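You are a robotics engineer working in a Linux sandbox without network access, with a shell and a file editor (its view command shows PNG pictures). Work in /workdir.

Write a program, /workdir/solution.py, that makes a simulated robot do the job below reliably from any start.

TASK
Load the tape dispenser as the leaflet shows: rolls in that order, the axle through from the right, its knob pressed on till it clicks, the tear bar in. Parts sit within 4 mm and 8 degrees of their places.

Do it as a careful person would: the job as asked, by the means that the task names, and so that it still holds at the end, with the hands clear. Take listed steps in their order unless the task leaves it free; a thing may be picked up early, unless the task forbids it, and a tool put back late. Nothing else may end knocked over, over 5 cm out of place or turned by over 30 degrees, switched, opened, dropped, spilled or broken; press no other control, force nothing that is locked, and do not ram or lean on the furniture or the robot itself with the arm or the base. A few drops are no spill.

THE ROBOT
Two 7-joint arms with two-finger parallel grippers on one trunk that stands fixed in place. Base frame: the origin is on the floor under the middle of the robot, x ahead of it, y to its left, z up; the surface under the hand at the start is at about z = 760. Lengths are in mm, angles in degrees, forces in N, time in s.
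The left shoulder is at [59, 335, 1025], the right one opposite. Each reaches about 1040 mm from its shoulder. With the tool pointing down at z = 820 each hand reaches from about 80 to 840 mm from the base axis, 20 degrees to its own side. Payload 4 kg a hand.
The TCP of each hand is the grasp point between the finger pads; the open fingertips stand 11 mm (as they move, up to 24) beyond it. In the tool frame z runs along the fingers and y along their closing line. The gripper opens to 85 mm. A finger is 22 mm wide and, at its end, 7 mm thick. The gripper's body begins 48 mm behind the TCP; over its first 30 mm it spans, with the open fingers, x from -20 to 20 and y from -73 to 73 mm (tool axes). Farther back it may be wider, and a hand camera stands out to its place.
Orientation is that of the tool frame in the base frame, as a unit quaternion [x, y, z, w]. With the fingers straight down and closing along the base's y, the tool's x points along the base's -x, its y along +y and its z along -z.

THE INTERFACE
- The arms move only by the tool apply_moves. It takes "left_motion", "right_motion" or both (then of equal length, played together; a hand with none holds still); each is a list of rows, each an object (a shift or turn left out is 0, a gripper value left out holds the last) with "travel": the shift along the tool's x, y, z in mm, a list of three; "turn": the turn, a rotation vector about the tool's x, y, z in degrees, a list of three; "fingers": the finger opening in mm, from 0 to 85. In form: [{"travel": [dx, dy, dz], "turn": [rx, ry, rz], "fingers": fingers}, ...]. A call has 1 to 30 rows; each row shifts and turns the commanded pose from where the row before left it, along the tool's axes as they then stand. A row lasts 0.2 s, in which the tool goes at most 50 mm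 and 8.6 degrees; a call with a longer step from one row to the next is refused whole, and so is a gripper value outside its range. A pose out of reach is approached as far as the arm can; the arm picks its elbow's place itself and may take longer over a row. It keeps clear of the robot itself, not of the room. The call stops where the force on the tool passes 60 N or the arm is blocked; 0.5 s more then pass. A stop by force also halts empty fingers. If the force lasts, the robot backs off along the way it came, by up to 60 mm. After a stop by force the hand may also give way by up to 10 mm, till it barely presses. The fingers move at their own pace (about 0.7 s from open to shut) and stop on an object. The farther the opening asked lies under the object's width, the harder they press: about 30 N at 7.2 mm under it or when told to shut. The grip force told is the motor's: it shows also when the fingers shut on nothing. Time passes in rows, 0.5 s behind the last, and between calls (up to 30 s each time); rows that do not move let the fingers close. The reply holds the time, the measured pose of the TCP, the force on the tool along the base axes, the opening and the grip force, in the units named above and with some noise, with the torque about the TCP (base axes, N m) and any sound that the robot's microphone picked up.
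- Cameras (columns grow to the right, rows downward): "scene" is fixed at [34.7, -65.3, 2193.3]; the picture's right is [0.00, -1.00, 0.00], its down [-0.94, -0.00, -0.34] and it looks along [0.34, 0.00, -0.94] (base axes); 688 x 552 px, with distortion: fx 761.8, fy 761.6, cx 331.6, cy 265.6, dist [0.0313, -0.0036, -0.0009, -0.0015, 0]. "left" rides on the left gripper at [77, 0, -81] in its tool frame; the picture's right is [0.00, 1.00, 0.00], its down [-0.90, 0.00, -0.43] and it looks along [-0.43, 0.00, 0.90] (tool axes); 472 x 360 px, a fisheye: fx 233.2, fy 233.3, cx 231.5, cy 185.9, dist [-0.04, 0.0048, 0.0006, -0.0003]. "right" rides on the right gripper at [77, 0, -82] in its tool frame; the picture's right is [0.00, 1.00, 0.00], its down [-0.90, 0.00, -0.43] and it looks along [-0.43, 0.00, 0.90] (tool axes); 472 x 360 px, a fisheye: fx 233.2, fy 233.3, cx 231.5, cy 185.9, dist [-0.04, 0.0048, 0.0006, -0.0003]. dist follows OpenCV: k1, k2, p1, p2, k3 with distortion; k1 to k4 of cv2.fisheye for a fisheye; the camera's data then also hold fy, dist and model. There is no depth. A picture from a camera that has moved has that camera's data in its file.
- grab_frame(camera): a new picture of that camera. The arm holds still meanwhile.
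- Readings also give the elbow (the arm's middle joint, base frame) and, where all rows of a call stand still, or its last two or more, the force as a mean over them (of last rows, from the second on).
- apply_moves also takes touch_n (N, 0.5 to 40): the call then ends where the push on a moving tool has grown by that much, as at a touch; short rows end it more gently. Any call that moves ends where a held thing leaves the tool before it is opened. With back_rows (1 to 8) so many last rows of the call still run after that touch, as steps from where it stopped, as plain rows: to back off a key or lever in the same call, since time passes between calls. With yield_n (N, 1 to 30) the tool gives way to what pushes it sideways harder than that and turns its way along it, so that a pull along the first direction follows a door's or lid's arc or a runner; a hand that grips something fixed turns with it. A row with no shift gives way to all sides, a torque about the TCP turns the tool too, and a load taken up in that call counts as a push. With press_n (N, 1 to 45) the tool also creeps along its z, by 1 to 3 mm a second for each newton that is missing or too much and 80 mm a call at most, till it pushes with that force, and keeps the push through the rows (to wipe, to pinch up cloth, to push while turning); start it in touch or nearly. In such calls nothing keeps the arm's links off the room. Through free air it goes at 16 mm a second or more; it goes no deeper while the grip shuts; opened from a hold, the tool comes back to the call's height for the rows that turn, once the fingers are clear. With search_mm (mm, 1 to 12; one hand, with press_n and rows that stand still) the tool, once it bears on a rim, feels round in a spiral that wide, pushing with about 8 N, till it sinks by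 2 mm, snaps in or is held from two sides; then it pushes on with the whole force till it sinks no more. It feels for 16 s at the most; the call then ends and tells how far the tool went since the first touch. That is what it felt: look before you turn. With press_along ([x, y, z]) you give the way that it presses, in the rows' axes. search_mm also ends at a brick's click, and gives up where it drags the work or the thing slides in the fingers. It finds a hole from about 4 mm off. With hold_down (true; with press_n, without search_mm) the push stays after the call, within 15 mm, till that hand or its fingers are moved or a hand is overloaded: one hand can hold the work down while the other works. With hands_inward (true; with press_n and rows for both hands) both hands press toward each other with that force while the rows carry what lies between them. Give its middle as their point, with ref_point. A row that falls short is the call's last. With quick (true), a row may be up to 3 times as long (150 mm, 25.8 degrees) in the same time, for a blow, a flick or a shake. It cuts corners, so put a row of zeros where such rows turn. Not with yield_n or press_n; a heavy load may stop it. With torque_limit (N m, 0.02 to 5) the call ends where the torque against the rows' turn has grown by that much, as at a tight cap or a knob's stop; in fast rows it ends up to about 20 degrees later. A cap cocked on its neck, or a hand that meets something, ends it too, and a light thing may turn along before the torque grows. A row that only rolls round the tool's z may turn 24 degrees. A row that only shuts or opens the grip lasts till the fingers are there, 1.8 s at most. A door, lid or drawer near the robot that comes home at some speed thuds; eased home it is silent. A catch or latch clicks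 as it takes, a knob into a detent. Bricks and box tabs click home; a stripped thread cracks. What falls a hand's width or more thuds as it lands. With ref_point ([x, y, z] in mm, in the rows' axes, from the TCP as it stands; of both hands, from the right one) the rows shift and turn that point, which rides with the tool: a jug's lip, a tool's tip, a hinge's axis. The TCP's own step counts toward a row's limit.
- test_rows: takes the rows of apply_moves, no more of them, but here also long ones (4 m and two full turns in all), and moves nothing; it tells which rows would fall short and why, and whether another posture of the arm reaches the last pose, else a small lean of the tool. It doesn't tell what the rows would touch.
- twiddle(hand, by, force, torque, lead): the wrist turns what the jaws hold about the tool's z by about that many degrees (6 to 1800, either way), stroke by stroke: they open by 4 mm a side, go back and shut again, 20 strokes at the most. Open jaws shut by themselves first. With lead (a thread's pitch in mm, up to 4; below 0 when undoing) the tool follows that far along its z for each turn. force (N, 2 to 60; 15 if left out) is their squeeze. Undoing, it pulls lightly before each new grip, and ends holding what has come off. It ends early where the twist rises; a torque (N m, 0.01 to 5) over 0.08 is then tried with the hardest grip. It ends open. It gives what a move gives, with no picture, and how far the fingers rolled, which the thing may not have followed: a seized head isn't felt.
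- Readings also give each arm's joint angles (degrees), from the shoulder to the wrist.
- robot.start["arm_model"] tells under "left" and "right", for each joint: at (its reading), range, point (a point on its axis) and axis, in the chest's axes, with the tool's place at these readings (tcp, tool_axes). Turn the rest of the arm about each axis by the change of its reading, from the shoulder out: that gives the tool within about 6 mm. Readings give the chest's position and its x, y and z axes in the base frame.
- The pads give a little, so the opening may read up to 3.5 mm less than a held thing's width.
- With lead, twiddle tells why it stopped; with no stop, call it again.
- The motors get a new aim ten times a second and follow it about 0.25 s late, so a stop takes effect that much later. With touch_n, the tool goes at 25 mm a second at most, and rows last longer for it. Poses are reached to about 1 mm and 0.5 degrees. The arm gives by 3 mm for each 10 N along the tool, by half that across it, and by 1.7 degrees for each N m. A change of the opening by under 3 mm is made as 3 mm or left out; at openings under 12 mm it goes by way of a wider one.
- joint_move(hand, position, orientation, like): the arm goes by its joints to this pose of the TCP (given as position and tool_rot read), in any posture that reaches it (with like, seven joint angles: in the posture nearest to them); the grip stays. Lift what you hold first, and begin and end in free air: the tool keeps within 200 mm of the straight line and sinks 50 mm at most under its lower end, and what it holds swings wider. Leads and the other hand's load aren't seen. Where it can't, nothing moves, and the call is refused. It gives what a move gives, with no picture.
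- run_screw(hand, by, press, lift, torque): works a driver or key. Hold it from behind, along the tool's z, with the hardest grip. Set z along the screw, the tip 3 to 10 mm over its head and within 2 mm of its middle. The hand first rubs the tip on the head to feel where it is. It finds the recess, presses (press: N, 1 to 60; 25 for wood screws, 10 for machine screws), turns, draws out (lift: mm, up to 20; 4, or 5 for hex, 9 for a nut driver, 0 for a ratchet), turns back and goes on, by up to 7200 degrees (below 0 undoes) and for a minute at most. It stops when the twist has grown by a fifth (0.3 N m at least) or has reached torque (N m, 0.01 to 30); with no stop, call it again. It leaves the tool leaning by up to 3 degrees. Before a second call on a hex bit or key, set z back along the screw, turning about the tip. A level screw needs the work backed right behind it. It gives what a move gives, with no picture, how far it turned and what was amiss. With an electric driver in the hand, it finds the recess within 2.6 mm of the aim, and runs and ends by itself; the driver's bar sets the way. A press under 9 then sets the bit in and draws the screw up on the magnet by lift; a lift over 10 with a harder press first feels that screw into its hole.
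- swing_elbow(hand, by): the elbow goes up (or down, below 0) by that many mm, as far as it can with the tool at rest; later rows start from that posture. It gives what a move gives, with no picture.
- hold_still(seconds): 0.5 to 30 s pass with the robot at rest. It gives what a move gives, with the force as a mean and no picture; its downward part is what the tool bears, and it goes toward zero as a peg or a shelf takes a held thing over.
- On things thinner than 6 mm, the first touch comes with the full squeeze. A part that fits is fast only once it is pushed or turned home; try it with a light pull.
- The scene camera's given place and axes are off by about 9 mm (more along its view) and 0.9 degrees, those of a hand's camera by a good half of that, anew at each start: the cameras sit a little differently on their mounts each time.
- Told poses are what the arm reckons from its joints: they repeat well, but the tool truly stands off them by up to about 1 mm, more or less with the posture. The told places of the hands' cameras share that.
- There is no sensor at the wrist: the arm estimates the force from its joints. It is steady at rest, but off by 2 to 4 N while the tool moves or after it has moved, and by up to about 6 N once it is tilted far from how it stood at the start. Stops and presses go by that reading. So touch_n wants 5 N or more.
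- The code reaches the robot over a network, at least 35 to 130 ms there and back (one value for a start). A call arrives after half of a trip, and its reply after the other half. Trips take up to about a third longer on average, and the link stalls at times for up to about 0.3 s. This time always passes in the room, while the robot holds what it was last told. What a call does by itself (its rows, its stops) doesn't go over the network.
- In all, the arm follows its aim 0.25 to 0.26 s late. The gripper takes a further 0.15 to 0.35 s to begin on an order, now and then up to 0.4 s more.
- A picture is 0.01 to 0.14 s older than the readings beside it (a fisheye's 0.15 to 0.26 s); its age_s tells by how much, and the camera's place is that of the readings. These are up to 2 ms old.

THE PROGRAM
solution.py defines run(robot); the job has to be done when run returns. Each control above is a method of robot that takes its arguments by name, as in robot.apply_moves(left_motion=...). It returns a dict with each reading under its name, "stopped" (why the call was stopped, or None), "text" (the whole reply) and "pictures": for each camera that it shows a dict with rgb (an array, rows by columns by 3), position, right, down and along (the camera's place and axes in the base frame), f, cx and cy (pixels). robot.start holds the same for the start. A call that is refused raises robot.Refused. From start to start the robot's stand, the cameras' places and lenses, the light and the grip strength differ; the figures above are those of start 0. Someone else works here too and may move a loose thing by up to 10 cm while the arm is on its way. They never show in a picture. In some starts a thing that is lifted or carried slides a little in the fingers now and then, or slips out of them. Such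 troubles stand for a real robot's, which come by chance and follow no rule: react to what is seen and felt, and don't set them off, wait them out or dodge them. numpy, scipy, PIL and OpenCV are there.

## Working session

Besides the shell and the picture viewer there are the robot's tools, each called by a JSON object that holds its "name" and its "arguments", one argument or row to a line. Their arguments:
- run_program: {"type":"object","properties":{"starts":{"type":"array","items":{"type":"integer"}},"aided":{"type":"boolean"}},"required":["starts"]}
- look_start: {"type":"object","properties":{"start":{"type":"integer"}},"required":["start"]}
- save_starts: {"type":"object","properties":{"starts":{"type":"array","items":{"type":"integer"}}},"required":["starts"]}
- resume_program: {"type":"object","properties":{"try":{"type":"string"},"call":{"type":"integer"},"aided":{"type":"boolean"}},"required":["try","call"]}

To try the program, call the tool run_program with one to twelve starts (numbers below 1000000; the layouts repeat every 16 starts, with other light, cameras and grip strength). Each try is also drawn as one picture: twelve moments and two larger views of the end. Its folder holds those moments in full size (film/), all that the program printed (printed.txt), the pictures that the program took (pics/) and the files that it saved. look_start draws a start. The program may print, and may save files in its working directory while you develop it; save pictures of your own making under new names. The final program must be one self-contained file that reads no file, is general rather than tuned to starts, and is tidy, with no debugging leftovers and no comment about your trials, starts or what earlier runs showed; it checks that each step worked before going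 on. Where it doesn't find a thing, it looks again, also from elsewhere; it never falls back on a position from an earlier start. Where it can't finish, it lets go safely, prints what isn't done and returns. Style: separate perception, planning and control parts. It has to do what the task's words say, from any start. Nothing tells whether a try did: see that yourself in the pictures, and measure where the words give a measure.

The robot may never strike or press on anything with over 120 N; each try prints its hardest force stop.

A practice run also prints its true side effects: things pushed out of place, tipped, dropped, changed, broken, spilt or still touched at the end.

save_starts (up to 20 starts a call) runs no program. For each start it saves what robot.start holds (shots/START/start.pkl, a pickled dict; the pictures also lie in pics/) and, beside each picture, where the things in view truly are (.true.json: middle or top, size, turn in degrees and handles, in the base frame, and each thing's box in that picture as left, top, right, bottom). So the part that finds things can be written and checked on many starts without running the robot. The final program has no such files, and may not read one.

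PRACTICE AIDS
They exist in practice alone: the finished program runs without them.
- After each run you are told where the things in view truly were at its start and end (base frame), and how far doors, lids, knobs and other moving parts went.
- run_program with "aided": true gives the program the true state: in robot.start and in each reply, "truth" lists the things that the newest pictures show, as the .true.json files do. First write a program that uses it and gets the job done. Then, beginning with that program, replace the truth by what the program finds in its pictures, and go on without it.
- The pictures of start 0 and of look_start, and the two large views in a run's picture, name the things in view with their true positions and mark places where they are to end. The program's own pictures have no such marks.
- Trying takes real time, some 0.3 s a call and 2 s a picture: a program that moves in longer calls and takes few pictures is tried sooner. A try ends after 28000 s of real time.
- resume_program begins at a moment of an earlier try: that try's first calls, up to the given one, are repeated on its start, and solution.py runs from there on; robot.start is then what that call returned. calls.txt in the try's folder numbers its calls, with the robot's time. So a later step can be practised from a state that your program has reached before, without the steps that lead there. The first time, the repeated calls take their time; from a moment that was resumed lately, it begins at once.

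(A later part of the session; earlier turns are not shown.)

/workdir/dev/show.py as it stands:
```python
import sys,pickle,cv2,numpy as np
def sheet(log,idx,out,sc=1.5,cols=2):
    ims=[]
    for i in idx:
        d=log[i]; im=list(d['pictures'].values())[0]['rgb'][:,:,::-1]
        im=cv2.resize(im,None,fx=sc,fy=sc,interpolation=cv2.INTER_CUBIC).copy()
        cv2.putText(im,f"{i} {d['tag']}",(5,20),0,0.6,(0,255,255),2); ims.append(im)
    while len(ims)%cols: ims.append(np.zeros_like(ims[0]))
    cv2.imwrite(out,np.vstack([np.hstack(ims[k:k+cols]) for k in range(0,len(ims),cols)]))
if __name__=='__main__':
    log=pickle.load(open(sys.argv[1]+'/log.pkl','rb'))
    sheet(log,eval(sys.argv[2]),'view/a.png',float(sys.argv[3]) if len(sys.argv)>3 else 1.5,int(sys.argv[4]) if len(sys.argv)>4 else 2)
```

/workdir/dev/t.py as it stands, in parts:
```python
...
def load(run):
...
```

```bash
cd /workdir && cat dev/ctl1.py dev/e7.py
```

```text
import numpy as np, pickle, time
from scipy.spatial.transform import Rotation as Rot
np.set_printoptions(precision=2, suppress=True, linewidth=160)
X, Y, Z = np.eye(3)
DOWN = np.diag([-1.0, 1.0, -1.0])
def rot(axis, deg): return Rot.from_rotvec(np.radians(deg) * np.asarray(axis, float)).as_matrix()
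def turn_of(M): return np.degrees(Rot.from_matrix(M).as_rotvec())
def turned(v): return Rot.from_rotvec(np.radians(v)).as_matrix()
SIDE = dict(left=1, right=-1)
def split(M, hand):
    z = M[:, 2]; ax = np.cross(-Z, z); s = np.linalg.norm(ax)
    tilt = ax / s * np.degrees(np.arctan2(s, -z[2])) if s > 1e-9 else np.zeros(3)
    yaw = turn_of(turned(tilt).T @ M @ DOWN.T)[2]
    mid = 150 * SIDE[hand]
    return tilt, (yaw - mid + 180) % 360 - 180 + mid
class Arm:
    def __init__(s, rig, name):
        s.rig, s.name = rig, name; s.sync(); s.q = []
    def get(s, k): return s.rig.last[s.name + '_' + k]
    def pose(s): return np.array(s.get('position'), float), Rot.from_quat(s.get('tool_rot')).as_matrix()
    def sync(s): s.p, s.M = s.pose()
    def row(s, p, M):
        tr = np.round(s.M.T @ (p - s.p), 1); tu = np.round(turn_of(s.M.T @ M), 2)
        s.p = s.p + s.M @ tr; s.M = s.M @ turned(tu)
        return dict(travel=tr.tolist(), turn=tu.tolist())
    def line(s, p, M, step):
        p0 = s.p; t0, y0 = split(s.M, s.name); t1, y1 = split(M, s.name)
        n = int(max(1, np.ceil(np.linalg.norm(p - p0) / step), np.ceil(np.hypot(np.linalg.norm(t1 - t0), y1 - y0) / 8)))
        return [s.row(p0 + (p - p0) * k, turned(t0 + (t1 - t0) * k) @ rot(Z, y0 + (y1 - y0) * k) @ DOWN) for k in np.arange(1, n + 1) / n]
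    def send(s, rows, **kw):
        for i in range(0, len(rows), 30):
            s.rig.last = s.rig.robot.apply_moves(**{s.name + '_motion': rows[i:i + 30]}, **kw)
            extra = [l for l in s.rig.last['text'].split('\n') if not l.startswith(('left_', 'right_', 't:', 'chest')) and 'joints allow' not in l]
            if extra or s.rig.last['stopped']: print('   !', s.rig.last['t'], s.name, s.rig.last['stopped'], extra)
            if s.rig.last['stopped']:
                s.sync(); return s.rig.last['stopped']
    def to(s, p, M=None, step=48, fingers=None, exact=False):
        p = np.array(p, float); M = s.M if M is None else M
        if exact: rows = s.line(p + 3 * Z, rot(Z, 1.5) @ M, step) + [s.row(p, M)]
        else: rows = s.line(p, M, step)
        if fingers is not None: rows[0]['fingers'] = fingers
        s.q += rows; return s
    def fing(s, w): s.q.append(dict(fingers=w)); return s
    def up(s, z=890, **kw): return s.to([s.p[0], s.p[1], max(z, s.p[2])], **kw)
    def run(s, settle=True, **kw):
        rows, s.q = s.q, []
        if settle and not kw: rows.append(dict(travel=[0, 0, 0]))
        st = s.send(rows, **kw); q, N = s.pose()
        if np.linalg.norm(q - s.p) > 1.8 or np.linalg.norm(turn_of(N @ s.M.T)) > 0.7: print('   off', s.name, q - s.p, turn_of(N @ s.M.T), s.get('wrist_force'), s.get('joint angles'))
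        return st
class Rig:
    def __init__(s, robot):
        s.robot = robot; s.last = robot.start; s.log = []; s.known = {}; s.held = None
        s.arm = {h: Arm(s, h) for h in SIDE}; s.note(robot.start, False)
    def note(s, d, tell=True):
        for t in d.get('truth', []):
            o = s.known.get(t['name'])
            if o and t['name'] != s.held and np.linalg.norm(np.subtract(o['centre'], t['centre'])) > 4.5: print('CHANGED', s.last['t'], t['name'], o['centre'], '->', t['centre'], t['yaw'], t['tilt'])
            s.known[t['name']] = t
    def snap(s, cam, tag=''):
        g = s.robot.grab_frame(camera=cam); d = dict(s.last); d.update(g); d['tag'] = tag; d['cam'] = cam
        s.log.append(d); s.note(d); return d
    def T(s, key):
        t = [v for k, v in s.known.items() if key in k and 'marker' not in k][0]
        return np.array(t['centre'], float), t['yaw'], t['tilt']
    def both(s, **kw):
        L, R = s.arm['left'], s.arm['right']; n = max(len(L.q), len(R.q)) + 1
        l, r = [a.q + [dict(travel=[0, 0, 0])] * (n - len(a.q)) for a in (L, R)]; L.q, R.q = [], []
        for i in range(0, n, 30):
            s.last = s.robot.apply_moves(left_motion=l[i:i + 30], right_motion=r[i:i + 30], **kw)
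            if s.last['stopped'] or s.last.get('heard'): print('   !!', s.last['t'], s.last['stopped'], s.last.get('heard'))
    def save(s): pickle.dump(s.log, open('log.pkl', 'wb'))
def tool(psi, t, s, yaw): return rot(Z, psi) @ rot(Y, -t) @ rot(X, s) @ rot(Z, yaw) @ DOWN
def reach(hand, p, M): return np.linalg.norm(p - 309.5 * M[:, 2] - [60, 335 * SIDE[hand], 1025])
ORDER = 'teal yellow purple red green orange blue'.split()
class Lost(Exception): pass
def stand(r):
    c, yaw, _ = r.T('stand'); psi = yaw + 90
    return np.array([c[0], c[1], 771.]), psi, rot(Z, psi)
def least(hand, c, psi, s, yaw, depth, tmax=24):
    for t in range(0, tmax + 1, 2):
        M = tool(psi, t, s, yaw); d = max(reach(hand, c - depth * M[:, 2] + dz * Z, M) for dz in (0, 70))
        if d < 700: break
    return t + max(0, d - 700) * 2, t
def look(a, tgt, d, yaw, t0=0, s=0):
    for t in range(t0, 50, 3):
        M = tool(0, t, s, yaw); p = np.array(tgt) - M @ [-0.43, 0, 0.903] * d - M @ [77, 0, -81.5]
        if reach(a.name, p, M) < 700: break
    return a.to(p, M)
def inhand(r, a, key, nominal):
    c2, yw, tl = r.T(key); p, N = a.pose(); inh = N.T @ (c2 - p); dev = inh - nominal
    if np.linalg.norm(dev) > 1.6 or a.get('width') < 2: print('  SLID', key, dev, yw, tl, 'w', a.get('width'), r.last['t'])
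    if np.linalg.norm(dev) > 20:
        print('LOST', key, c2, yw, tl); a.up(960).run(); r.snap(a.name, 'lost'); r.snap('scene', 'lost'); print(r.T(key)); raise Lost
    return inh if np.linalg.norm(dev) > 1.6 else np.array(nominal, float)
def job(r):
    L, Rt = r.arm['left'], r.arm['right']
    PARK = dict(left=[400, 330, 1000], right=[400, -330, 1000])
    pickle.dump(r.robot.start, open('start.pkl', 'wb'))
    o, psi, S = stand(r)
    look(L, o + [20, 270, 40], 230, 0, 15); look(Rt, o + [0, -30, 30], 200, 0, 0); r.both(); r.snap('left', 'leaflet'); r.snap('right', 'cal0')
    look(Rt, o + [0, -20, 30], 200, -135, 0); Rt.run(); r.snap('right', 'cal1')
    look(Rt, o + [-60, -230, 30], 230, -270, 0); look(L, o + [0, 60, 30], 220, 0, 0, -15); r.both(); r.snap('right', 'cal2'); r.snap('left', 'cal0')
    Rt.to(PARK['right'], tool(0, 0, 0, 90)); look(L, o + [0, 60, 30], 200, 90, 0, -10); r.both(); r.snap('left', 'cal1')
    cur = L
    for k, col in enumerate(ORDER):
        key = col + ' tape'; c, _, _ = r.T(key); o, psi, S = stand(r); slot = o + S @ [13, 62.1 - 20.7 * k + 0.3, 36.5]
        opts = []
        for h in SIDE:
            for s in (0, 5, 10, 15):
                s = -s * SIDE[h]; c1, t1 = least(h, c, 0, s, 90, 16); c2, t2 = least(h, slot, psi, s, 90, 16)
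                opts.append((max(c1, c2) + 0.9 * abs(s) + (8 if h != cur.name else 0), h, s, t1, t2))
        _, h, s, t1, t2 = min(opts); a = r.arm[h]; print(col, min(opts))
        if cur is not a: cur.up(930).to(PARK[cur.name]).run()
        cur = a; yw = 0
        for i in range(3):
            M = tool(yw, t1, s, 90); a.to(c - 16 * M[:, 2] + 70 * Z, M, fingers=60, exact=True).run(); r.snap(h, 'over ' + col)
            c2, yw, tl = r.T(key); yw = (yw + 90) % 180 - 90
            if np.linalg.norm(c2 - c) < 2: break
            print('MOVED', col, c, c2, yw, tl); c = c2
        c = c + [0.4, 0, 0]; r.held = col + ' tape roll'
        a.to(c - 46 * M[:, 2], M).to(c - 16 * M[:, 2], M, step=15).fing(38).run(False); w = a.get('width')
        if abs(w - 45.3) > 1: print('  w', w); r.snap(h, 'missed')
        M = tool(psi, t2, s, 90); a.to(a.p + 70 * Z, step=35)
        for i in range(3):
            a.to(slot - 16 * M[:, 2] + 55 * Z, M, exact=True).run(); r.snap(h, 'hover ' + col)
            o, psi, S = stand(r); slot2 = o + S @ [13, 62.1 - 20.7 * k + 0.3, 36.5]
            if np.linalg.norm(slot2 - slot) < 2: break
            print('STAND MOVED', o, psi); slot = slot2; M = tool(psi, t2, s, 90)
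        inh = inhand(r, a, key, [0, 0, 16])
        a.to(slot - M @ inh + 16 * Z, step=20).to(slot - M @ inh + 0.3 * Z, step=4).run(False)
        a.fing(54).to(a.p - 30 * M[:, 2], step=30).up(890).run(); r.snap(h, 'placed ' + col); r.held = None
        c2, yw, tl = r.T(key); o, psi, S = stand(r); print('  placed', S.T @ (c2 - o), yw, tl, 'stand', o, psi)
    if cur is L: L.up(930).to(PARK['left'], tool(0, 0, 0, 270))
    else: L.to(PARK['left'], tool(0, 0, 0, 270))
    c, yw, _ = r.T('wooden axle'); yw = 0
    for i in range(3):
        head = c + rot(Z, yw) @ [0.4, -104, 0]; M = tool(yw, 0, 0, -90); Rt.to(head - 16 * M[:, 2] + 90 * Z, M, fingers=50, exact=True); r.both(); r.snap('right', 'over axle')
        c2, yw, tl = r.T('wooden axle')
        if np.linalg.norm(c2 - c) < 2: break
        print('MOVED axle', c, c2, yw, tl); c = c2
    r.held = 'wooden axle'
    Rt.to(head - 14 * M[:, 2], step=25).fing(0).to(Rt.p + 50 * Z, step=25)
    o, psi, S = stand(r); home = o + S @ [13, -95.5 - 14, 36]
    _, t = least('right', home - 215 * Y, psi, 0, -90, 14); M = tool(psi, t, 0, -90)
    Rt.to(home - 14 * M[:, 2] - 225 * S[:, 1] + 30 * Z, M).to(home - 14 * M[:, 2] - 220 * S[:, 1], M, exact=True)
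    look(L, o + [0, -90, 40], 200, 270, 0, -35); r.both(); r.snap('right', 'axle held'); r.snap('left', 'axle tip')
    inhand(r, Rt, 'wooden axle', [104, 0, 14])
    o, psi, S = stand(r); home = o + S @ [13, -95.5 - 14, 36]
    stop = o + S @ [13, 95.5 + 12, 36]; _, t2 = least('left', stop, psi, 0, 270, 14, 40); N = tool(psi, t2, 0, 270)
    L.to(stop - 14 * N[:, 2] + 80 * Z + 10 * Y, N, fingers=36).run(); r.snap('left', 'over stop'); L.to(stop - 14 * N[:, 2] + 10 * Y, N, exact=True, step=30).to(stop - 14 * N[:, 2], step=5).run(False)
    Rt.to(home - 14 * M[:, 2] - 180 * S[:, 1], step=8).to(home - 14 * M[:, 2] - 100 * S[:, 1], step=20).run(); r.snap('right', 'axle 100')
    Rt.to(home - 14 * M[:, 2] - 35 * S[:, 1], step=20).to(home - 14 * M[:, 2] + 2 * S[:, 1], step=7).run(); r.snap('right', 'axle in'); r.held = None
    o, psi, S = stand(r); print(' axle', Rt.get('wrist_force'), L.get('wrist_force'), S.T @ (r.T('wooden axle')[0] - o), o, psi)
    L.to(L.p + 8 * Y).up(890)
    c, yw, _ = r.T('knob'); yw = 180; _, t1 = least('left', c, 0, 0, 270, 18)
    for i in range(3):
        M = tool(yw - 180, t1, 0, 270); L.to(c - 18 * M[:, 2] + 70 * Z, M, fingers=44, exact=True).run(); r.snap('left', 'over knob')
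        c2, yw, tl = r.T('knob')
        if np.linalg.norm(c2 - c) < 2: break
        print('MOVED knob', c, c2, yw, tl); c = c2
    r.held = 'red axle knob'
    L.to(c - 18 * M[:, 2] + 2 * Y, step=25).fing(0).up(870, step=35)
    o, psi, S = stand(r); seat = o + S @ [13, 95.5 + 2 + 11 + 2, 36]; N = tool(psi, t2, 0, 270)
    L.to(seat - 18 * N[:, 2] + 22 * S[:, 1] + 50 * Z, N).to(seat - 18 * N[:, 2] + 22 * S[:, 1], N, exact=True, step=25).run(); r.snap('left', 'knob held')
    inh = inhand(r, L, 'knob', [-2, 0, 18])
    L.to(seat - N @ inh - 2 * S[:, 1], step=4).run(False)
    still = [dict(travel=[0, 0, 0])]; mid = (L.pose()[0] + Rt.pose()[0]) / 2; ref = (Rt.pose()[1].T @ (mid - Rt.pose()[0])).tolist()
    for f in (18, 24, 30, 36, 42):
        r.last = r.robot.apply_moves(left_motion=still * 5, right_motion=still * 5, press_n=f, hands_inward=True, ref_point=ref); print('  press', f, L.get('wrist_force'), Rt.get('wrist_force'), r.last.get('heard'), r.last['stopped'])
        if r.last.get('heard'): break
    r.last = r.robot.apply_moves(left_motion=still * 8, right_motion=still * 8, press_n=1, hands_inward=True, ref_point=ref); print('  unload', L.get('wrist_force'), Rt.get('wrist_force'), r.last.get('heard'), r.last['stopped'])
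    L.sync(); Rt.sync(); r.snap('left', 'pressed')
    L.fing(44).up(900, step=30); Rt.fing(44).up(900, step=30); r.both(); r.snap('left', 'knob done'); r.held = None
    c, yw, _ = r.T('tear bar'); L.to(PARK['left'])
    for i in range(3):
        M = tool(yw + 90, 0, 0, -90); Rt.to(c + 90 * Z, M, fingers=24, exact=True); r.both(); r.snap('right', 'over bar')
        c2, yw, tl = r.T('tear bar')
        if np.linalg.norm(c2 - c) < 2: break
        print('MOVED bar', c, c2, yw, tl); c = c2
    r.held = 'tear bar'
    Rt.to(c + 24 * Z + 0.4 * X, step=25).fing(0).up(880, step=30)
    o, psi, S = stand(r); seat = o + S @ [-32.2, 0.3, 40 + 24]; M = tool(psi, 0, 0, -90)
    Rt.to(seat + 45 * Z, M).to(seat + 27 * Z, M, exact=True).run(); r.snap('right', 'bar held'); inhand(r, Rt, 'tear bar', [0, 0, 24])
    Rt.to(seat - 2 * Z, step=4).run(); print('bar down', Rt.pose()[0] - seat, Rt.get('wrist_force')); r.snap('right', 'bar in')
    Rt.fing(16).up(900).run(); r.snap('right', 'end'); o, psi, S = stand(r)
    for n in ['wooden axle', 'knob', 'tear bar']: c, yw, tl = r.T(n); print(n, S.T @ (c - o), yw - psi, tl)
def run(robot):
    r = Rig(robot); t0 = time.time()
    try: job(r)
    except Lost: pass
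    finally: r.save(); print('wall', time.time() - t0)
```

```bash
cd /workdir && python3 dev/t10.py 2>&1 | tail -50; ls runs/011_start8 runs/011_start8/film | head -40
```

```text
1 | knob [0.76 0.33 0.28 0.22] [1.2  1.84 0.76] 0.0 |  bar [0.81 0.72 0.6  0.36] [ 0.22 -0.2   0.76] -0.2 | axle [0.45 0.28 0.28 0.22] [0.72 0.28 0.56] 0.1 | 0.74
  q ['0.76', '0.8', '0.53', '0.48', '0.87', '0.57', '0.44', '0.4', '0.36', '0.22', '0.4', '0.24'] 1.53
   [('purple', [0.5, 1.1]), ('yellow', [2.0, 1.1]), ('red', [0.2, 0.4]), ('black', [-0.3, 0.4]), ('green', [0.8, 1.2])]
   0.74 0.85 ['yellow', 'purple', 'red', 'green', 'black'] [0.79 0.11 0.39 0.1  0.1  0.4  0.81] [1.04 0.79 0.79 0.74 0.81 0.43 1.06]
2 | knob [0.72 0.29 0.27 0.14] [ 0.08  1.55 -0.46] -1.9 |  bar [0.79 0.72 0.64 0.55] [ 0.21  1.27 -0.46] 0.0 | axle [0.53 0.48 0.44 0.35] [ 0.51  1.3  -0.66] 0.1 | 0.69
  q ['0.69', '0.7', '0.54', '0.84', '0.47', '0.53', '0.45', '0.46', '0.37', '0.19', '0.22', '0.32', '0.4'] 1.4
   [('purple', [0.9, 1.1]), ('yellow', [1.3, 0.7]), ('red', [0.7, 0.8]), ('black', [-0.2, 1.1]), ('green', [0.8, 0.8])]
   0.63 0.81 ['yellow', 'purple', 'red', 'green', 'black'] [0.73 0.11 0.38 0.08 0.07 0.37 0.76] [0.98 0.65 0.95 0.67 0.75 0.41 1.17]
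   1.47 0.61 ['yellow', 'green', 'black', 'red', 'purple'] [0.37 0.38 0.36 0.41 0.43 0.42 0.43] [0.66 0.68 0.62 0.72 0.71 0.64 0.72]
3 | knob [0.72 0.26 0.25 0.22] [-0.33  0.8   0.13] 1.4 |  bar [0.84 0.74 0.62 0.29] [ 0.41 -0.81  0.13] -0.1 | axle [0.51 0.32 0.31 0.28] [ 1.04  0.79 -0.07] 0.2 | 0.7
  q ['0.74', '0.8', '0.5', '0.54', '0.87', '0.56', '0.5', '0.37', '0.41', '0.25', '0.26', '0.23', '0.36'] 1.34
   [('purple', [0.7, 0.1]), ('yellow', [1.0, -0.0]), ('red', [-0.4, -0.5]), ('orange', [0.4, -0.2]), ('black', [-0.6, -0.5])]
   0.94 0.87 ['black', 'yellow', 'purple', 'red', 'green', 'orange', 'blue'] [0.72 0.14 0.32 0.1  0.09 0.1  0.16] [0.9  0.31 0.91 0.46 0.8  0.41 0.76]
4 | knob [0.74 0.27 0.27 0.24] [-0.98 -1.53 -0.77] -1.0 |  bar [0.75 0.67 0.61 0.25] [-0.92  0.42 -0.77] -0.3 | axle [0.29 0.22 0.11 0.07] [-12.81 405.94  -0.97] -3.3 | 0.69
  q ['0.56', '0.48', '0.89', '0.6', '0.46', '0.51', '0.39', '0.26', '0.83', '0.82', '0.41', '0.24', '0.29', '0.42'] 1.4
   [('orange', [-1.1, -0.9]), ('black', [-1.4, -0.1]), ('green', [-1.6, -0.8]), ('blue', [-2.9, -0.9]), ('purple', [-1.2, -0.8])]
   0.83 0.87 ['black', 'yellow', 'purple', 'green', 'orange', 'blue'] [0.7  0.13 0.41 0.42 0.1  0.11 0.22] [0.83 0.3  0.79 0.74 0.81 0.42 0.74]
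   1.34 0.68 ['blue', 'black', 'purple', 'orange', 'yellow', 'green'] [0.45 0.31 0.43 0.5  0.5  0.5  0.47] [0.6  0.75 0.67 0.68 0.65 0.64 0.66]
   1.48 0.62 ['purple', 'black', 'yellow', 'blue', 'orange', 'green'] [0.47 0.46 0.41 0.44 0.44 0.39 0.41] [0.64 0.66 0.65 0.68 0.67 0.63 0.69]
5 | knob [0.7  0.31 0.3  0.28] [-0.28  0.76  0.97] -1.4 |  bar [0.83 0.72 0.51 0.27] [0.46 0.04 0.97] -0.0 | axle [0.36 0.33 0.3  0.22] [  1.71 127.83   0.77] 1.7 | 0.74
  q ['0.76', '0.85', '0.49', '0.57', '0.44', '0.87', '0.64', '0.52', '0.56', '0.27', '0.33', '0.37', '0.45'] 1.39
   [('purple', [0.5, -0.1]), ('yellow', [0.4, -0.2]), ('red', [-0.5, -0.5]), ('black', [-0.6, -0.7]), ('green', [-0.5, -0.3])]
   1.01 0.87 ['black', 'yellow', 'purple', 'red', 'green', 'pink', 'blue'] [0.73 0.12 0.29 0.09 0.1  0.44 0.14] [0.85 0.8  0.74 0.32 0.86 0.44 0.83]
6 | knob [0.73 0.32 0.3  0.21] [-0.32  1.77  1.19] -0.6 |  bar [0.81 0.73 0.61 0.53] [ 0.49 -0.91  1.19] -0.5 | axle [0.53 0.33 0.3  0.15] [-1.14  0.73  0.99] -0.2 | 0.86
  q ['0.74', '0.84', '0.52', '0.56', '0.86', '0.52', '0.48', '0.36', '0.37', '0.31', '0.3', '0.23', '0.32', '0.24'] 1.46
   [('purple', [0.8, 0.9]), ('yellow', [0.9, 0.9]), ('orange', [-0.2, 0.6]), ('red', [-0.1, 0.2]), ('black', [-0.1, 0.1])]
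   0.96 0.86 ['black', 'yellow', 'purple', 'red', 'green', 'orange'] [0.66 0.14 0.42 0.03 0.05 0.05 0.76] [0.96 0.31 0.84 0.39 0.77 0.37 1.16]
7 | knob [0.69 0.39 0.23 0.22] [0.02 0.99 1.14] 1.9 |  bar [0.78 0.57 0.48 0.29] [ 1.04 -0.66  1.14] -0.1 | axle [0.49 0.33 0.24 0.23] [1.15 0.4  0.94] 0.3 | 0.72
  q ['0.74', '0.67', '0.49', '0.83', '0.43', '0.44', '0.52', '0.24', '0.17', '0.32', '0.41', '0.25', '0.38'] 1.41
   [('purple', [0.5, 0.8]), ('yellow', [1.7, 0.7]), ('black', [0.9, 0.3]), ('green', [1.2, -0.2])]
   0.65 0.83 ['yellow', 'purple', 'green', 'black'] [0.82 0.1  0.36 0.7  0.1  0.4  0.72] [0.95 0.65 0.93 0.72 0.71 0.65 1.13]
8 | knob [0.62 0.29 0.22 0.22] [-0.47  0.24 -0.81] -3.0 |  bar [0.83 0.67 0.52 0.3 ] [-0.49 -1.01 -0.81] 0.1 | axle [0.48 0.41 0.3  0.29] [-0.53 -0.48 -1.01] 0.5 | 0.73
  q ['0.24', '0.75', '0.48', '0.53', '0.5', '0.87', '0.41', '0.6', '0.49', '0.43', '0.26', '0.22', '0.38', '0.18'] 1.41
   [('purple', [0.1, -1.0]), ('red', [0.3, -0.8]), ('black', [-0.9, -0.5]), ('green', [-0.4, -1.2])]
   0.78 0.86 ['purple', 'red', 'green', 'black'] [0.63 0.79 0.28 0.11 0.1  0.44 0.75] [0.99 0.84 0.81 0.73 0.94 0.78 1.05]
runs/011_start8:
calls.txt
film
film.png
log.pkl
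pics
printed.txt
solution.py
start.pkl

runs/011_start8/film:
00_0s.png
01_15s.png
02_27s.png
03_45s.png
04_58s.png
05_70s.png
06_82s.png
07_94s.png
08_110s.png
09_130s.png
10_149s.png
11_158s.png
```

View /workdir/view/a.png

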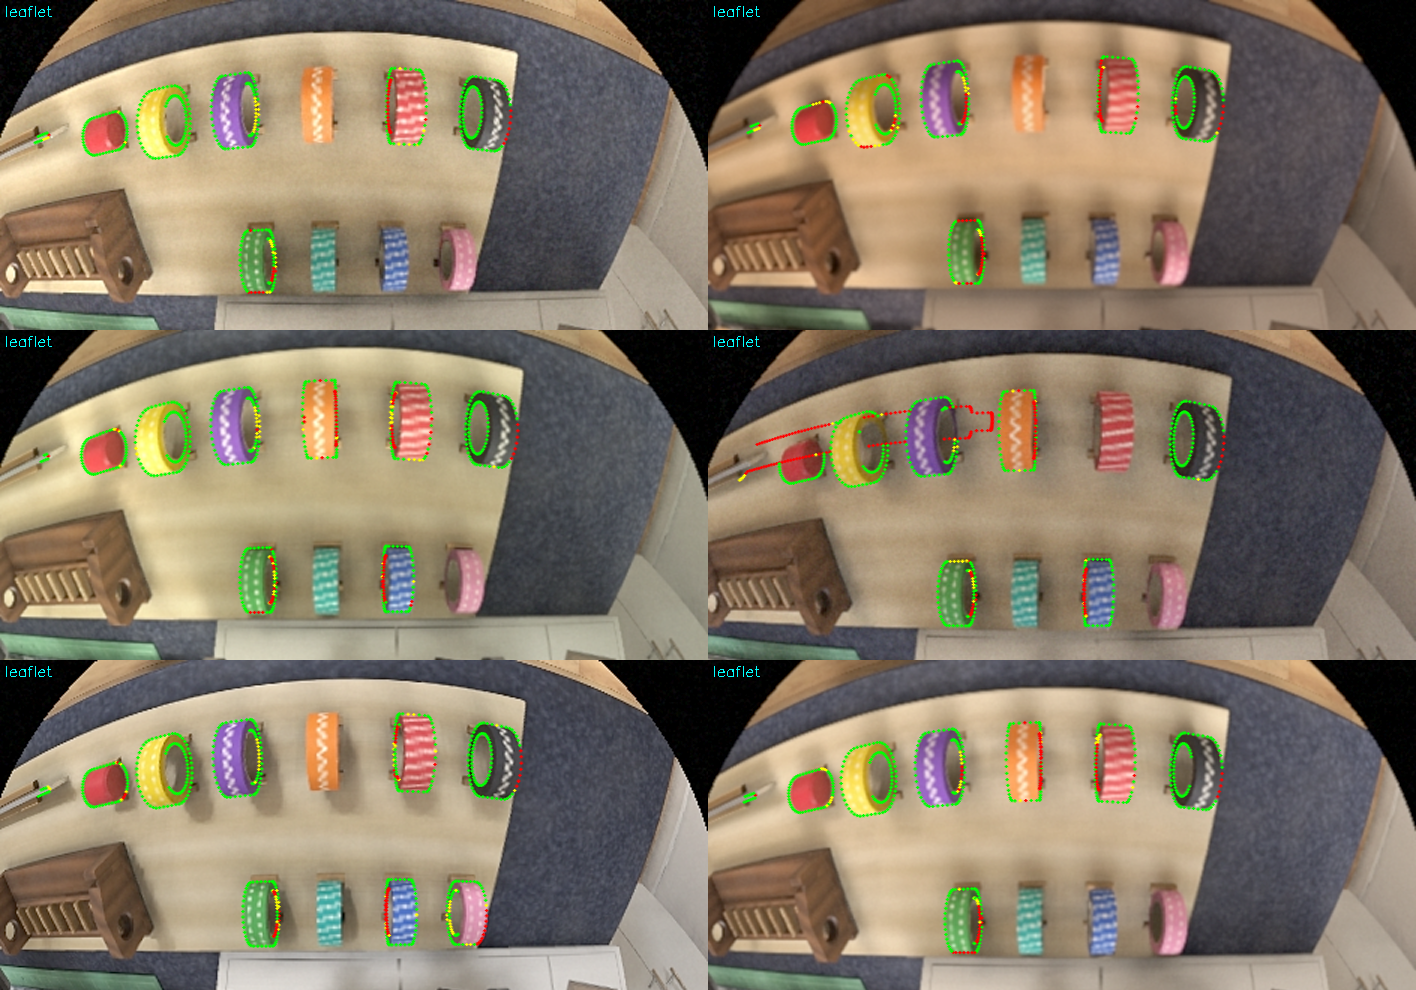

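View /workdir/runs/011_start8/film.png

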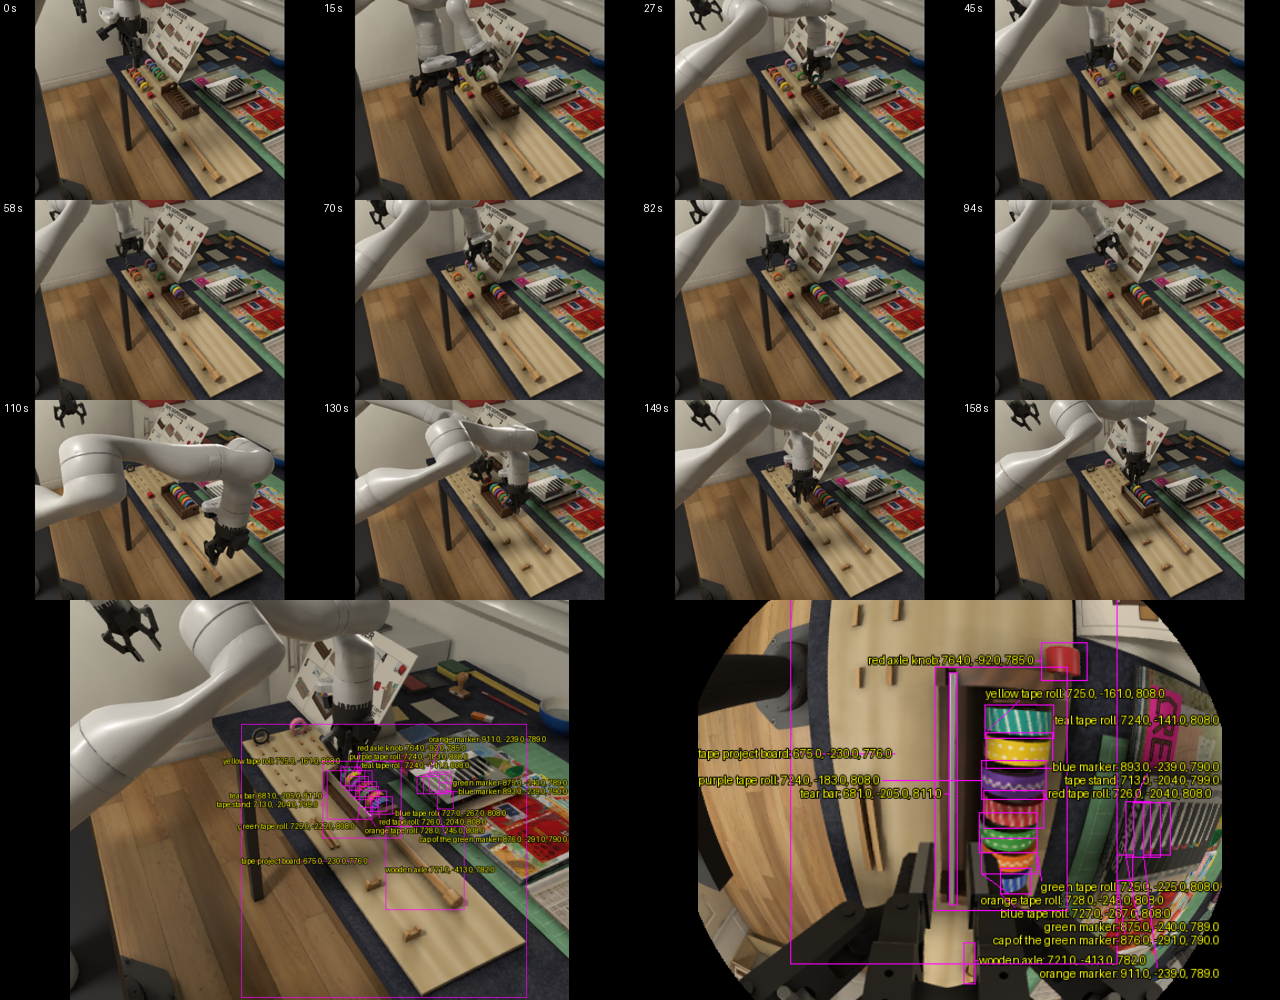

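```bash
cd /workdir && cat runs/011_start8/printed.txt | cut -c1-220; for k in 1 2 3 4 5 6 7; do echo == $k; tail -4 runs/011_start$k/printed.txt | cut -c1-220; done
```

```text
teal (26.0, 'right', 0, 18, 2)
  placed [11. 62. 37.] -180.0 90 stand [ 707. -210.  771.] 0.0
yellow (2.0, 'right', 0, 0, 2)
  placed [13. 41. 37.] 0.0 90 stand [ 707. -210.  771.] 0.0
purple (0.0, 'right', 0, 0, 0)
  SLID purple tape [ 1.18  0.46 -1.5 ] -1.0 90 w 45.2 51.1
  placed [11. 22. 37.] 0.0 90 stand [ 707. -210.  771.] 0.0
red (6.0, 'right', 0, 6, 0)
  placed [15.  0. 36.] -180.0 90 stand [ 707. -210.  771.] 0.0
green (12.0, 'right', 0, 12, 0)
  placed [ 12. -20.  37.] 180.0 90 stand [ 707. -210.  771.] 0.0
orange (0.0, 'right', 0, 0, 0)
  placed [ 11. -41.  37.] 0.0 90 stand [ 707. -210.  771.] 0.0
blue (24.0, 'right', 0, 24, 0)
  placed [ 11. -62.  37.] 180.0 90 stand [ 707. -210.  771.] 0.0
  SLID wooden axle [-0.97  0.61 13.4 ] 133.0 94 w 28.1 113.7
   ! 120.9 right stopped in row 9 (right hand): the held thing left the tool; the commanded pose is now the measured one ['stopped in row 9 (right hand): the held thing left the tool; the commanded pose is now the measur
CHANGED 120.9 teal tape roll [719.0, -148.0, 808.0] -> [721.0, -142.0, 807.0] -180.0 90
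CHANGED 120.9 yellow tape roll [720.0, -169.0, 807.0] -> [721.0, -163.0, 807.0] 1.0 90
CHANGED 120.9 purple tape roll [718.0, -188.0, 808.0] -> [720.0, -184.0, 807.0] 0.0 90
CHANGED 120.9 red tape roll [722.0, -210.0, 807.0] -> [722.0, -205.0, 808.0] -179.0 90
CHANGED 120.9 orange tape roll [718.0, -251.0, 808.0] -> [720.0, -245.0, 807.0] 0.0 90
CHANGED 120.9 blue tape roll [718.0, -272.0, 808.0] -> [721.0, -268.0, 807.0] 180.0 90
CHANGED 120.9 tape stand [707.0, -210.0, 799.0] -> [709.0, -204.0, 799.0] -89.0 0
 axle [-1.7, -2.7, -0.1] [-0.5, 2.3, 2.7] [   8.35 -209.18   11.  ] [ 709. -204.  771.] 1.0
   off left [1.62 2.75 0.21] [-0.02 -0.1   0.24] [-0.1, 0.2, 2.1] [40.8, 59.5, 1.0, 41.3, 4.6, 73.1, -131.8]
   off left [1.94 3.76 1.15] [ 0.29 -0.16  0.64] [0.1, 1.4, 1.5] [41.3, 61.0, 9.0, 53.0, 12.2, 46.7, -136.6]
  SLID knob [-3.65  1.03  0.64] -177.0 90 w 27.7 130.4
   off left [1.78 3.67 0.55] [ 0.39 -0.22  0.58] [0.0, 2.1, 0.8] [42.4, 62.7, 9.2, 49.0, 11.8, 49.3, -137.3]
  press 18 [-3.6, 14.4, 5.8] [-1.5, -15.1, -0.3] None None
  press 24 [-6.3, 22.1, 5.8] [-2.3, -24.0, 0.2] None None
  press 30 [-8.3, 29.1, 6.4] [-0.4, -30.1, -0.4] None None
  press 36 [-7.6, 34.1, 7.5] [-0.7, -35.0, -0.6] None None
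  press 42 [-1.6, 1.8, 2.3] [-1.4, -1.1, -2.0] None stopped in row 5 (left hand): the arm was blocked; the commanded pose is now the measured one
  unload [-1.3, 0.8, 2.0] [-1.4, 0.4, -0.7] None None
CHANGED 142.9 green tape roll [720.0, -226.0, 808.0] -> [725.0, -225.0, 808.0] -179.0 90
CHANGED 142.9 orange tape roll [720.0, -245.0, 807.0] -> [728.0, -245.0, 808.0] 1.0 90
CHANGED 142.9 blue tape roll [721.0, -268.0, 807.0] -> [727.0, -267.0, 808.0] -179.0 90
   ! 153.1 right None ['stops so far: 1']
   ! 155.7 right None ['stops so far: 1']
bar down [ 0.    0.26 -0.7 ] [-0.3, -2.2, 3.9]
   ! 157.6 right None ['stops so far: 1']
wooden axle [   4.35 -209.11   11.  ] 7.0 91
knob [ 52.95 111.09  14.  ] 3.0 90
tear bar [-32.01  -0.44  40.  ] -90.0 0
wall 588.700306892395
== 1
LOST teal tape [574. 194. 794.] 0.0 90
   off left [-224.31    5.22   41.35] [-11.69  -9.42 -74.44] [-0.1, 1.0, -0.2] [89.8, 64.7, 119.2, 102.4, -71.1, 114.9, -175.4]
(array([574., 194., 794.]), 0.0, 90)
wall 70.83463907241821
== 2
  SLID wooden axle [ -55.49 -107.71    3.99] 0.0 90 w 0.0 111.1
LOST wooden axle [ 613. -491.  796.] 0.0 90
(array([ 613., -491.,  796.]), 0.0, 90)
wall 372.25625228881836
== 3
  SLID wooden axle [ -55.67 -106.7    11.58] 0.0 90 w 0.0 106.5
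LOST wooden axle [ 513. -441.  796.] 0.0 90
(array([ 513., -441.,  796.]), 0.0, 90)
wall 351.30337595939636
== 4
LOST teal tape [724. 194. 794.] 0.0 90
   off left [-221.5    60.47   48.7 ] [ -7.62 -12.01 -80.78] [-1.4, 0.7, 0.0] [150.4, -60.1, 77.2, 97.7, 56.5, 70.2, 98.1]
(array([724., 194., 794.]), 0.0, 90)
wall 49.336852073669434
== 5
  SLID wooden axle [ -56.06 -107.23   10.86] 0.0 90 w 0.0 118.0
LOST wooden axle [ 613. -441.  796.] 0.0 90
(array([ 613., -441.,  796.]), 0.0, 90)
wall 383.745370388031
== 6
  SLID wooden axle [ -56.07 -107.6    11.34] 0.0 90 w 0.0 106.4
LOST wooden axle [ 513. -391.  796.] 0.0 90
(array([ 513., -391.,  796.]), 0.0, 90)
wall 356.35304045677185
== 7
  SLID wooden axle [ -54.84 -107.64   11.02] 0.0 90 w 0.0 99.1
LOST wooden axle [ 463. -340.  796.] 0.0 90
(array([ 463., -340.,  796.]), 0.0, 90)
wall 338.4514789581299
```

```bash
cd /workdir && df -h . | tail -1; ls runs/011_start8/pics | head -8; head -c 600 runs/011_start8/calls.txt; python3 - <<'E'
import pickle,numpy as np
for k in range(16):
    st=pickle.load(open(f'shots/{k}/start.pkl','rb'))
    print(k,np.round(st['left_position']),np.round(st['left_joint angles']),np.round(st['right_position']),np.round(st['right_joint angles']))
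print([j['range'] for j in st['arm_model']['left']['joints']] if 'joints' in st['arm_model']['left'] else st['arm_model']['left'])
print(st.keys())
E
```

```text
/dev/vda        252G  1.8G   80G   3% /
000_left.json
000_left.png
000_right.json
000_right.png
000_scene.json
000_scene.png
002_left.json
002_left.png
1 2.4 s apply_moves
2 2.5 s grab_frame
3 2.6 s grab_frame
4 6.8 s apply_moves
5 7.0 s grab_frame
6 11.2 s apply_moves
7 11.3 s grab_frame
8 11.4 s grab_frame
9 14.7 s apply_moves
10 14.8 s grab_frame
11 18.4 s apply_moves
12 21.7 s apply_moves
13 21.8 s grab_frame
14 24.9 s apply_moves
15 27.1 s apply_moves
16 27.2 s grab_frame
17 29.1 s apply_moves
18 31.2 s apply_moves
19 31.4 s grab_frame
20 33.0 s apply_moves
21 33.1 s grab_frame
22 35.9 s apply_moves
23 38.1 s apply_moves
24 38.2 s grab_frame
25 40.1 s apply_moves
26 42.9 s apply_moves
27 43.0 s grab_frame
28 45.0 s apply_moves
29 45.1 s 0 [ 498.  217. 1052.] [-14.  26. -46.  80.  19.  82. 149.] [ 432. -156. 1079.] [ -5.  18. -41.  83.  12.  83. 144.]
1 [ 509.  355. 1073.] [  32.   25.   56.   80.  -20.   86. -158.] [ 448. -102. 1093.] [ 14.  21. -24.  74.   8.  87. 142.]
2 [ 517.  169. 1031.] [ -1.  29. -34.  76.  16.  80. 147.] [ 493. -227. 1038.] [-23.  30. -60.  83.  26.  82. 143.]
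3 [ 425.  176. 1080.] [ -1.  14. -31.  86.   7.  82. 150.] [ 408. -213. 1099.] [-35.  20. -74.  87.  19.  87. 141.]
4 [ 474.  266. 1078.] [139. -44.  82.  85.  44.  99. 129.] [ 534.  -99. 1018.] [  8.  36. -35.  68.  20.  82. 139.]
5 [ 496.  223. 1025.] [-26.  37. -71.  84.  35.  84. 135.] [ 424. -178. 1074.] [-12.  17. -46.  87.  12.  81. 145.]
6 [ 401.  225. 1115.] [ -8.   7. -29.  87.   4.  87. 159.] [ 438. -139. 1102.] [  5.  18. -32.  77.   9.  87. 144.]
7 [ 430.  333. 1073.] [-56.  34. -92.  91.  34.  90. 144.] [ 453.  -76. 1066.] [ 19.  23. -21.  75.   8.  83. 140.]
8 [ 423.  179. 1082.] [ -5.  14. -35.  86.   8.  82. 149.] [ 484. -248. 1075.] [-30.  30. -68.  80.  28.  88. 143.]
9 [ 481.  252. 1053.] [-20.  22. -44.  84.  16.  80. 155.] [ 511. -184. 1023.] [-10.  30. -46.  79.  22.  79. 144.]
10 [ 513.  366. 1051.] [  32.   27.   59.   82.  -23.   84. -154.] [ 433. -154. 1067.] [ -5.  19. -42.  85.  12.  81. 143.]
11 [ 496.  223. 1064.] [-12.  24. -40.  79.  15.  83. 153.] [ 427. -171. 1064.] [-13.  19. -50.  88.  15.  80. 142.]
12 [ 416.  195. 1072.] [  1.  11. -24.  90.   5.  80. 154.] [ 433. -154. 1070.] [ -6.  19. -44.  85.  13.  82. 142.]
13 [ 545.  335. 1017.] [  33.   34.   60.   80.  -29.   82. -154.] [ 439. -139. 1108.] [  5.  18. -31.  77.   9.  88. 145.]
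14 [ 515.  174. 1042.] [ -4.  29. -38.  76.  18.  82. 147.] [ 402. -223. 1115.] [-38.  19. -76.  86.  18.  90. 143.]
15 [ 492.  230. 1021.] [-10.  24. -34.  86.  13.  75. 155.] [ 481. -253. 1064.] [-29.  28. -64.  82.  25.  85. 146.]
{'at': [-10.15, 23.46, -34.07, 86.0, 13.38, 74.67, 154.75], 'range': [[-175.0, 175.0], [-126.0, 126.0], [-175.0, 175.0], [2.0, 145.0], [-175.0, 175.0], [-117.0, 117.0], [-175.0, 175.0]], 'point': [[60.0, 330.0, -128.4], [59.1, 335.3, 0.0], [140.4, 356.3, 193.0], [220.5, 365.3, 387.4], [400.0, 273.7, 333.6], [492.3, 230.0, 305.5], [492.1, 229.9, 138.1]], 'axis': [[0.0, 0.0, -1.0], [-0.1762, 0.9844, 0.0], [0.3919, 0.0701, 0.9173], [0.3599, 0.9059, -0.223], [0.872, -0.4117, -0.2649], [0.4269, 0.9043, 0.0001], [-0.0005, 0.0003, -1.0]], 'slides': [False, False, False, False, False, False, False], 'tcp': [492.0, 229.9, -4.0], 'tool_axes': [[-1.0, 0.0005, 0.0005], [0.0005, 1.0, 0.0003], [-0.0005, 0.0003, -1.0]]}
dict_keys(['stopped', 'text', 't', 'left_position', 'left_tool_rot', 'left_wrist_force', 'left_torque', 'left_width', 'left_grip_force', 'left_joint angles', 'left_elbow', 'right_position', 'right_tool_rot', 'right_wrist_force', 'right_torque', 'right_width', 'right_grip_force', 'right_joint angles', 'right_elbow', 'chest position', 'chest axes', 'pictures', 'arm_model'])
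```

```bash
cd /workdir && python3 dev/show.py runs/008_start0 "[2,3,4,20,21,22,23,24,25,32,33,35,36,37,38]" 0.9 4
```

```text
(no output)
```

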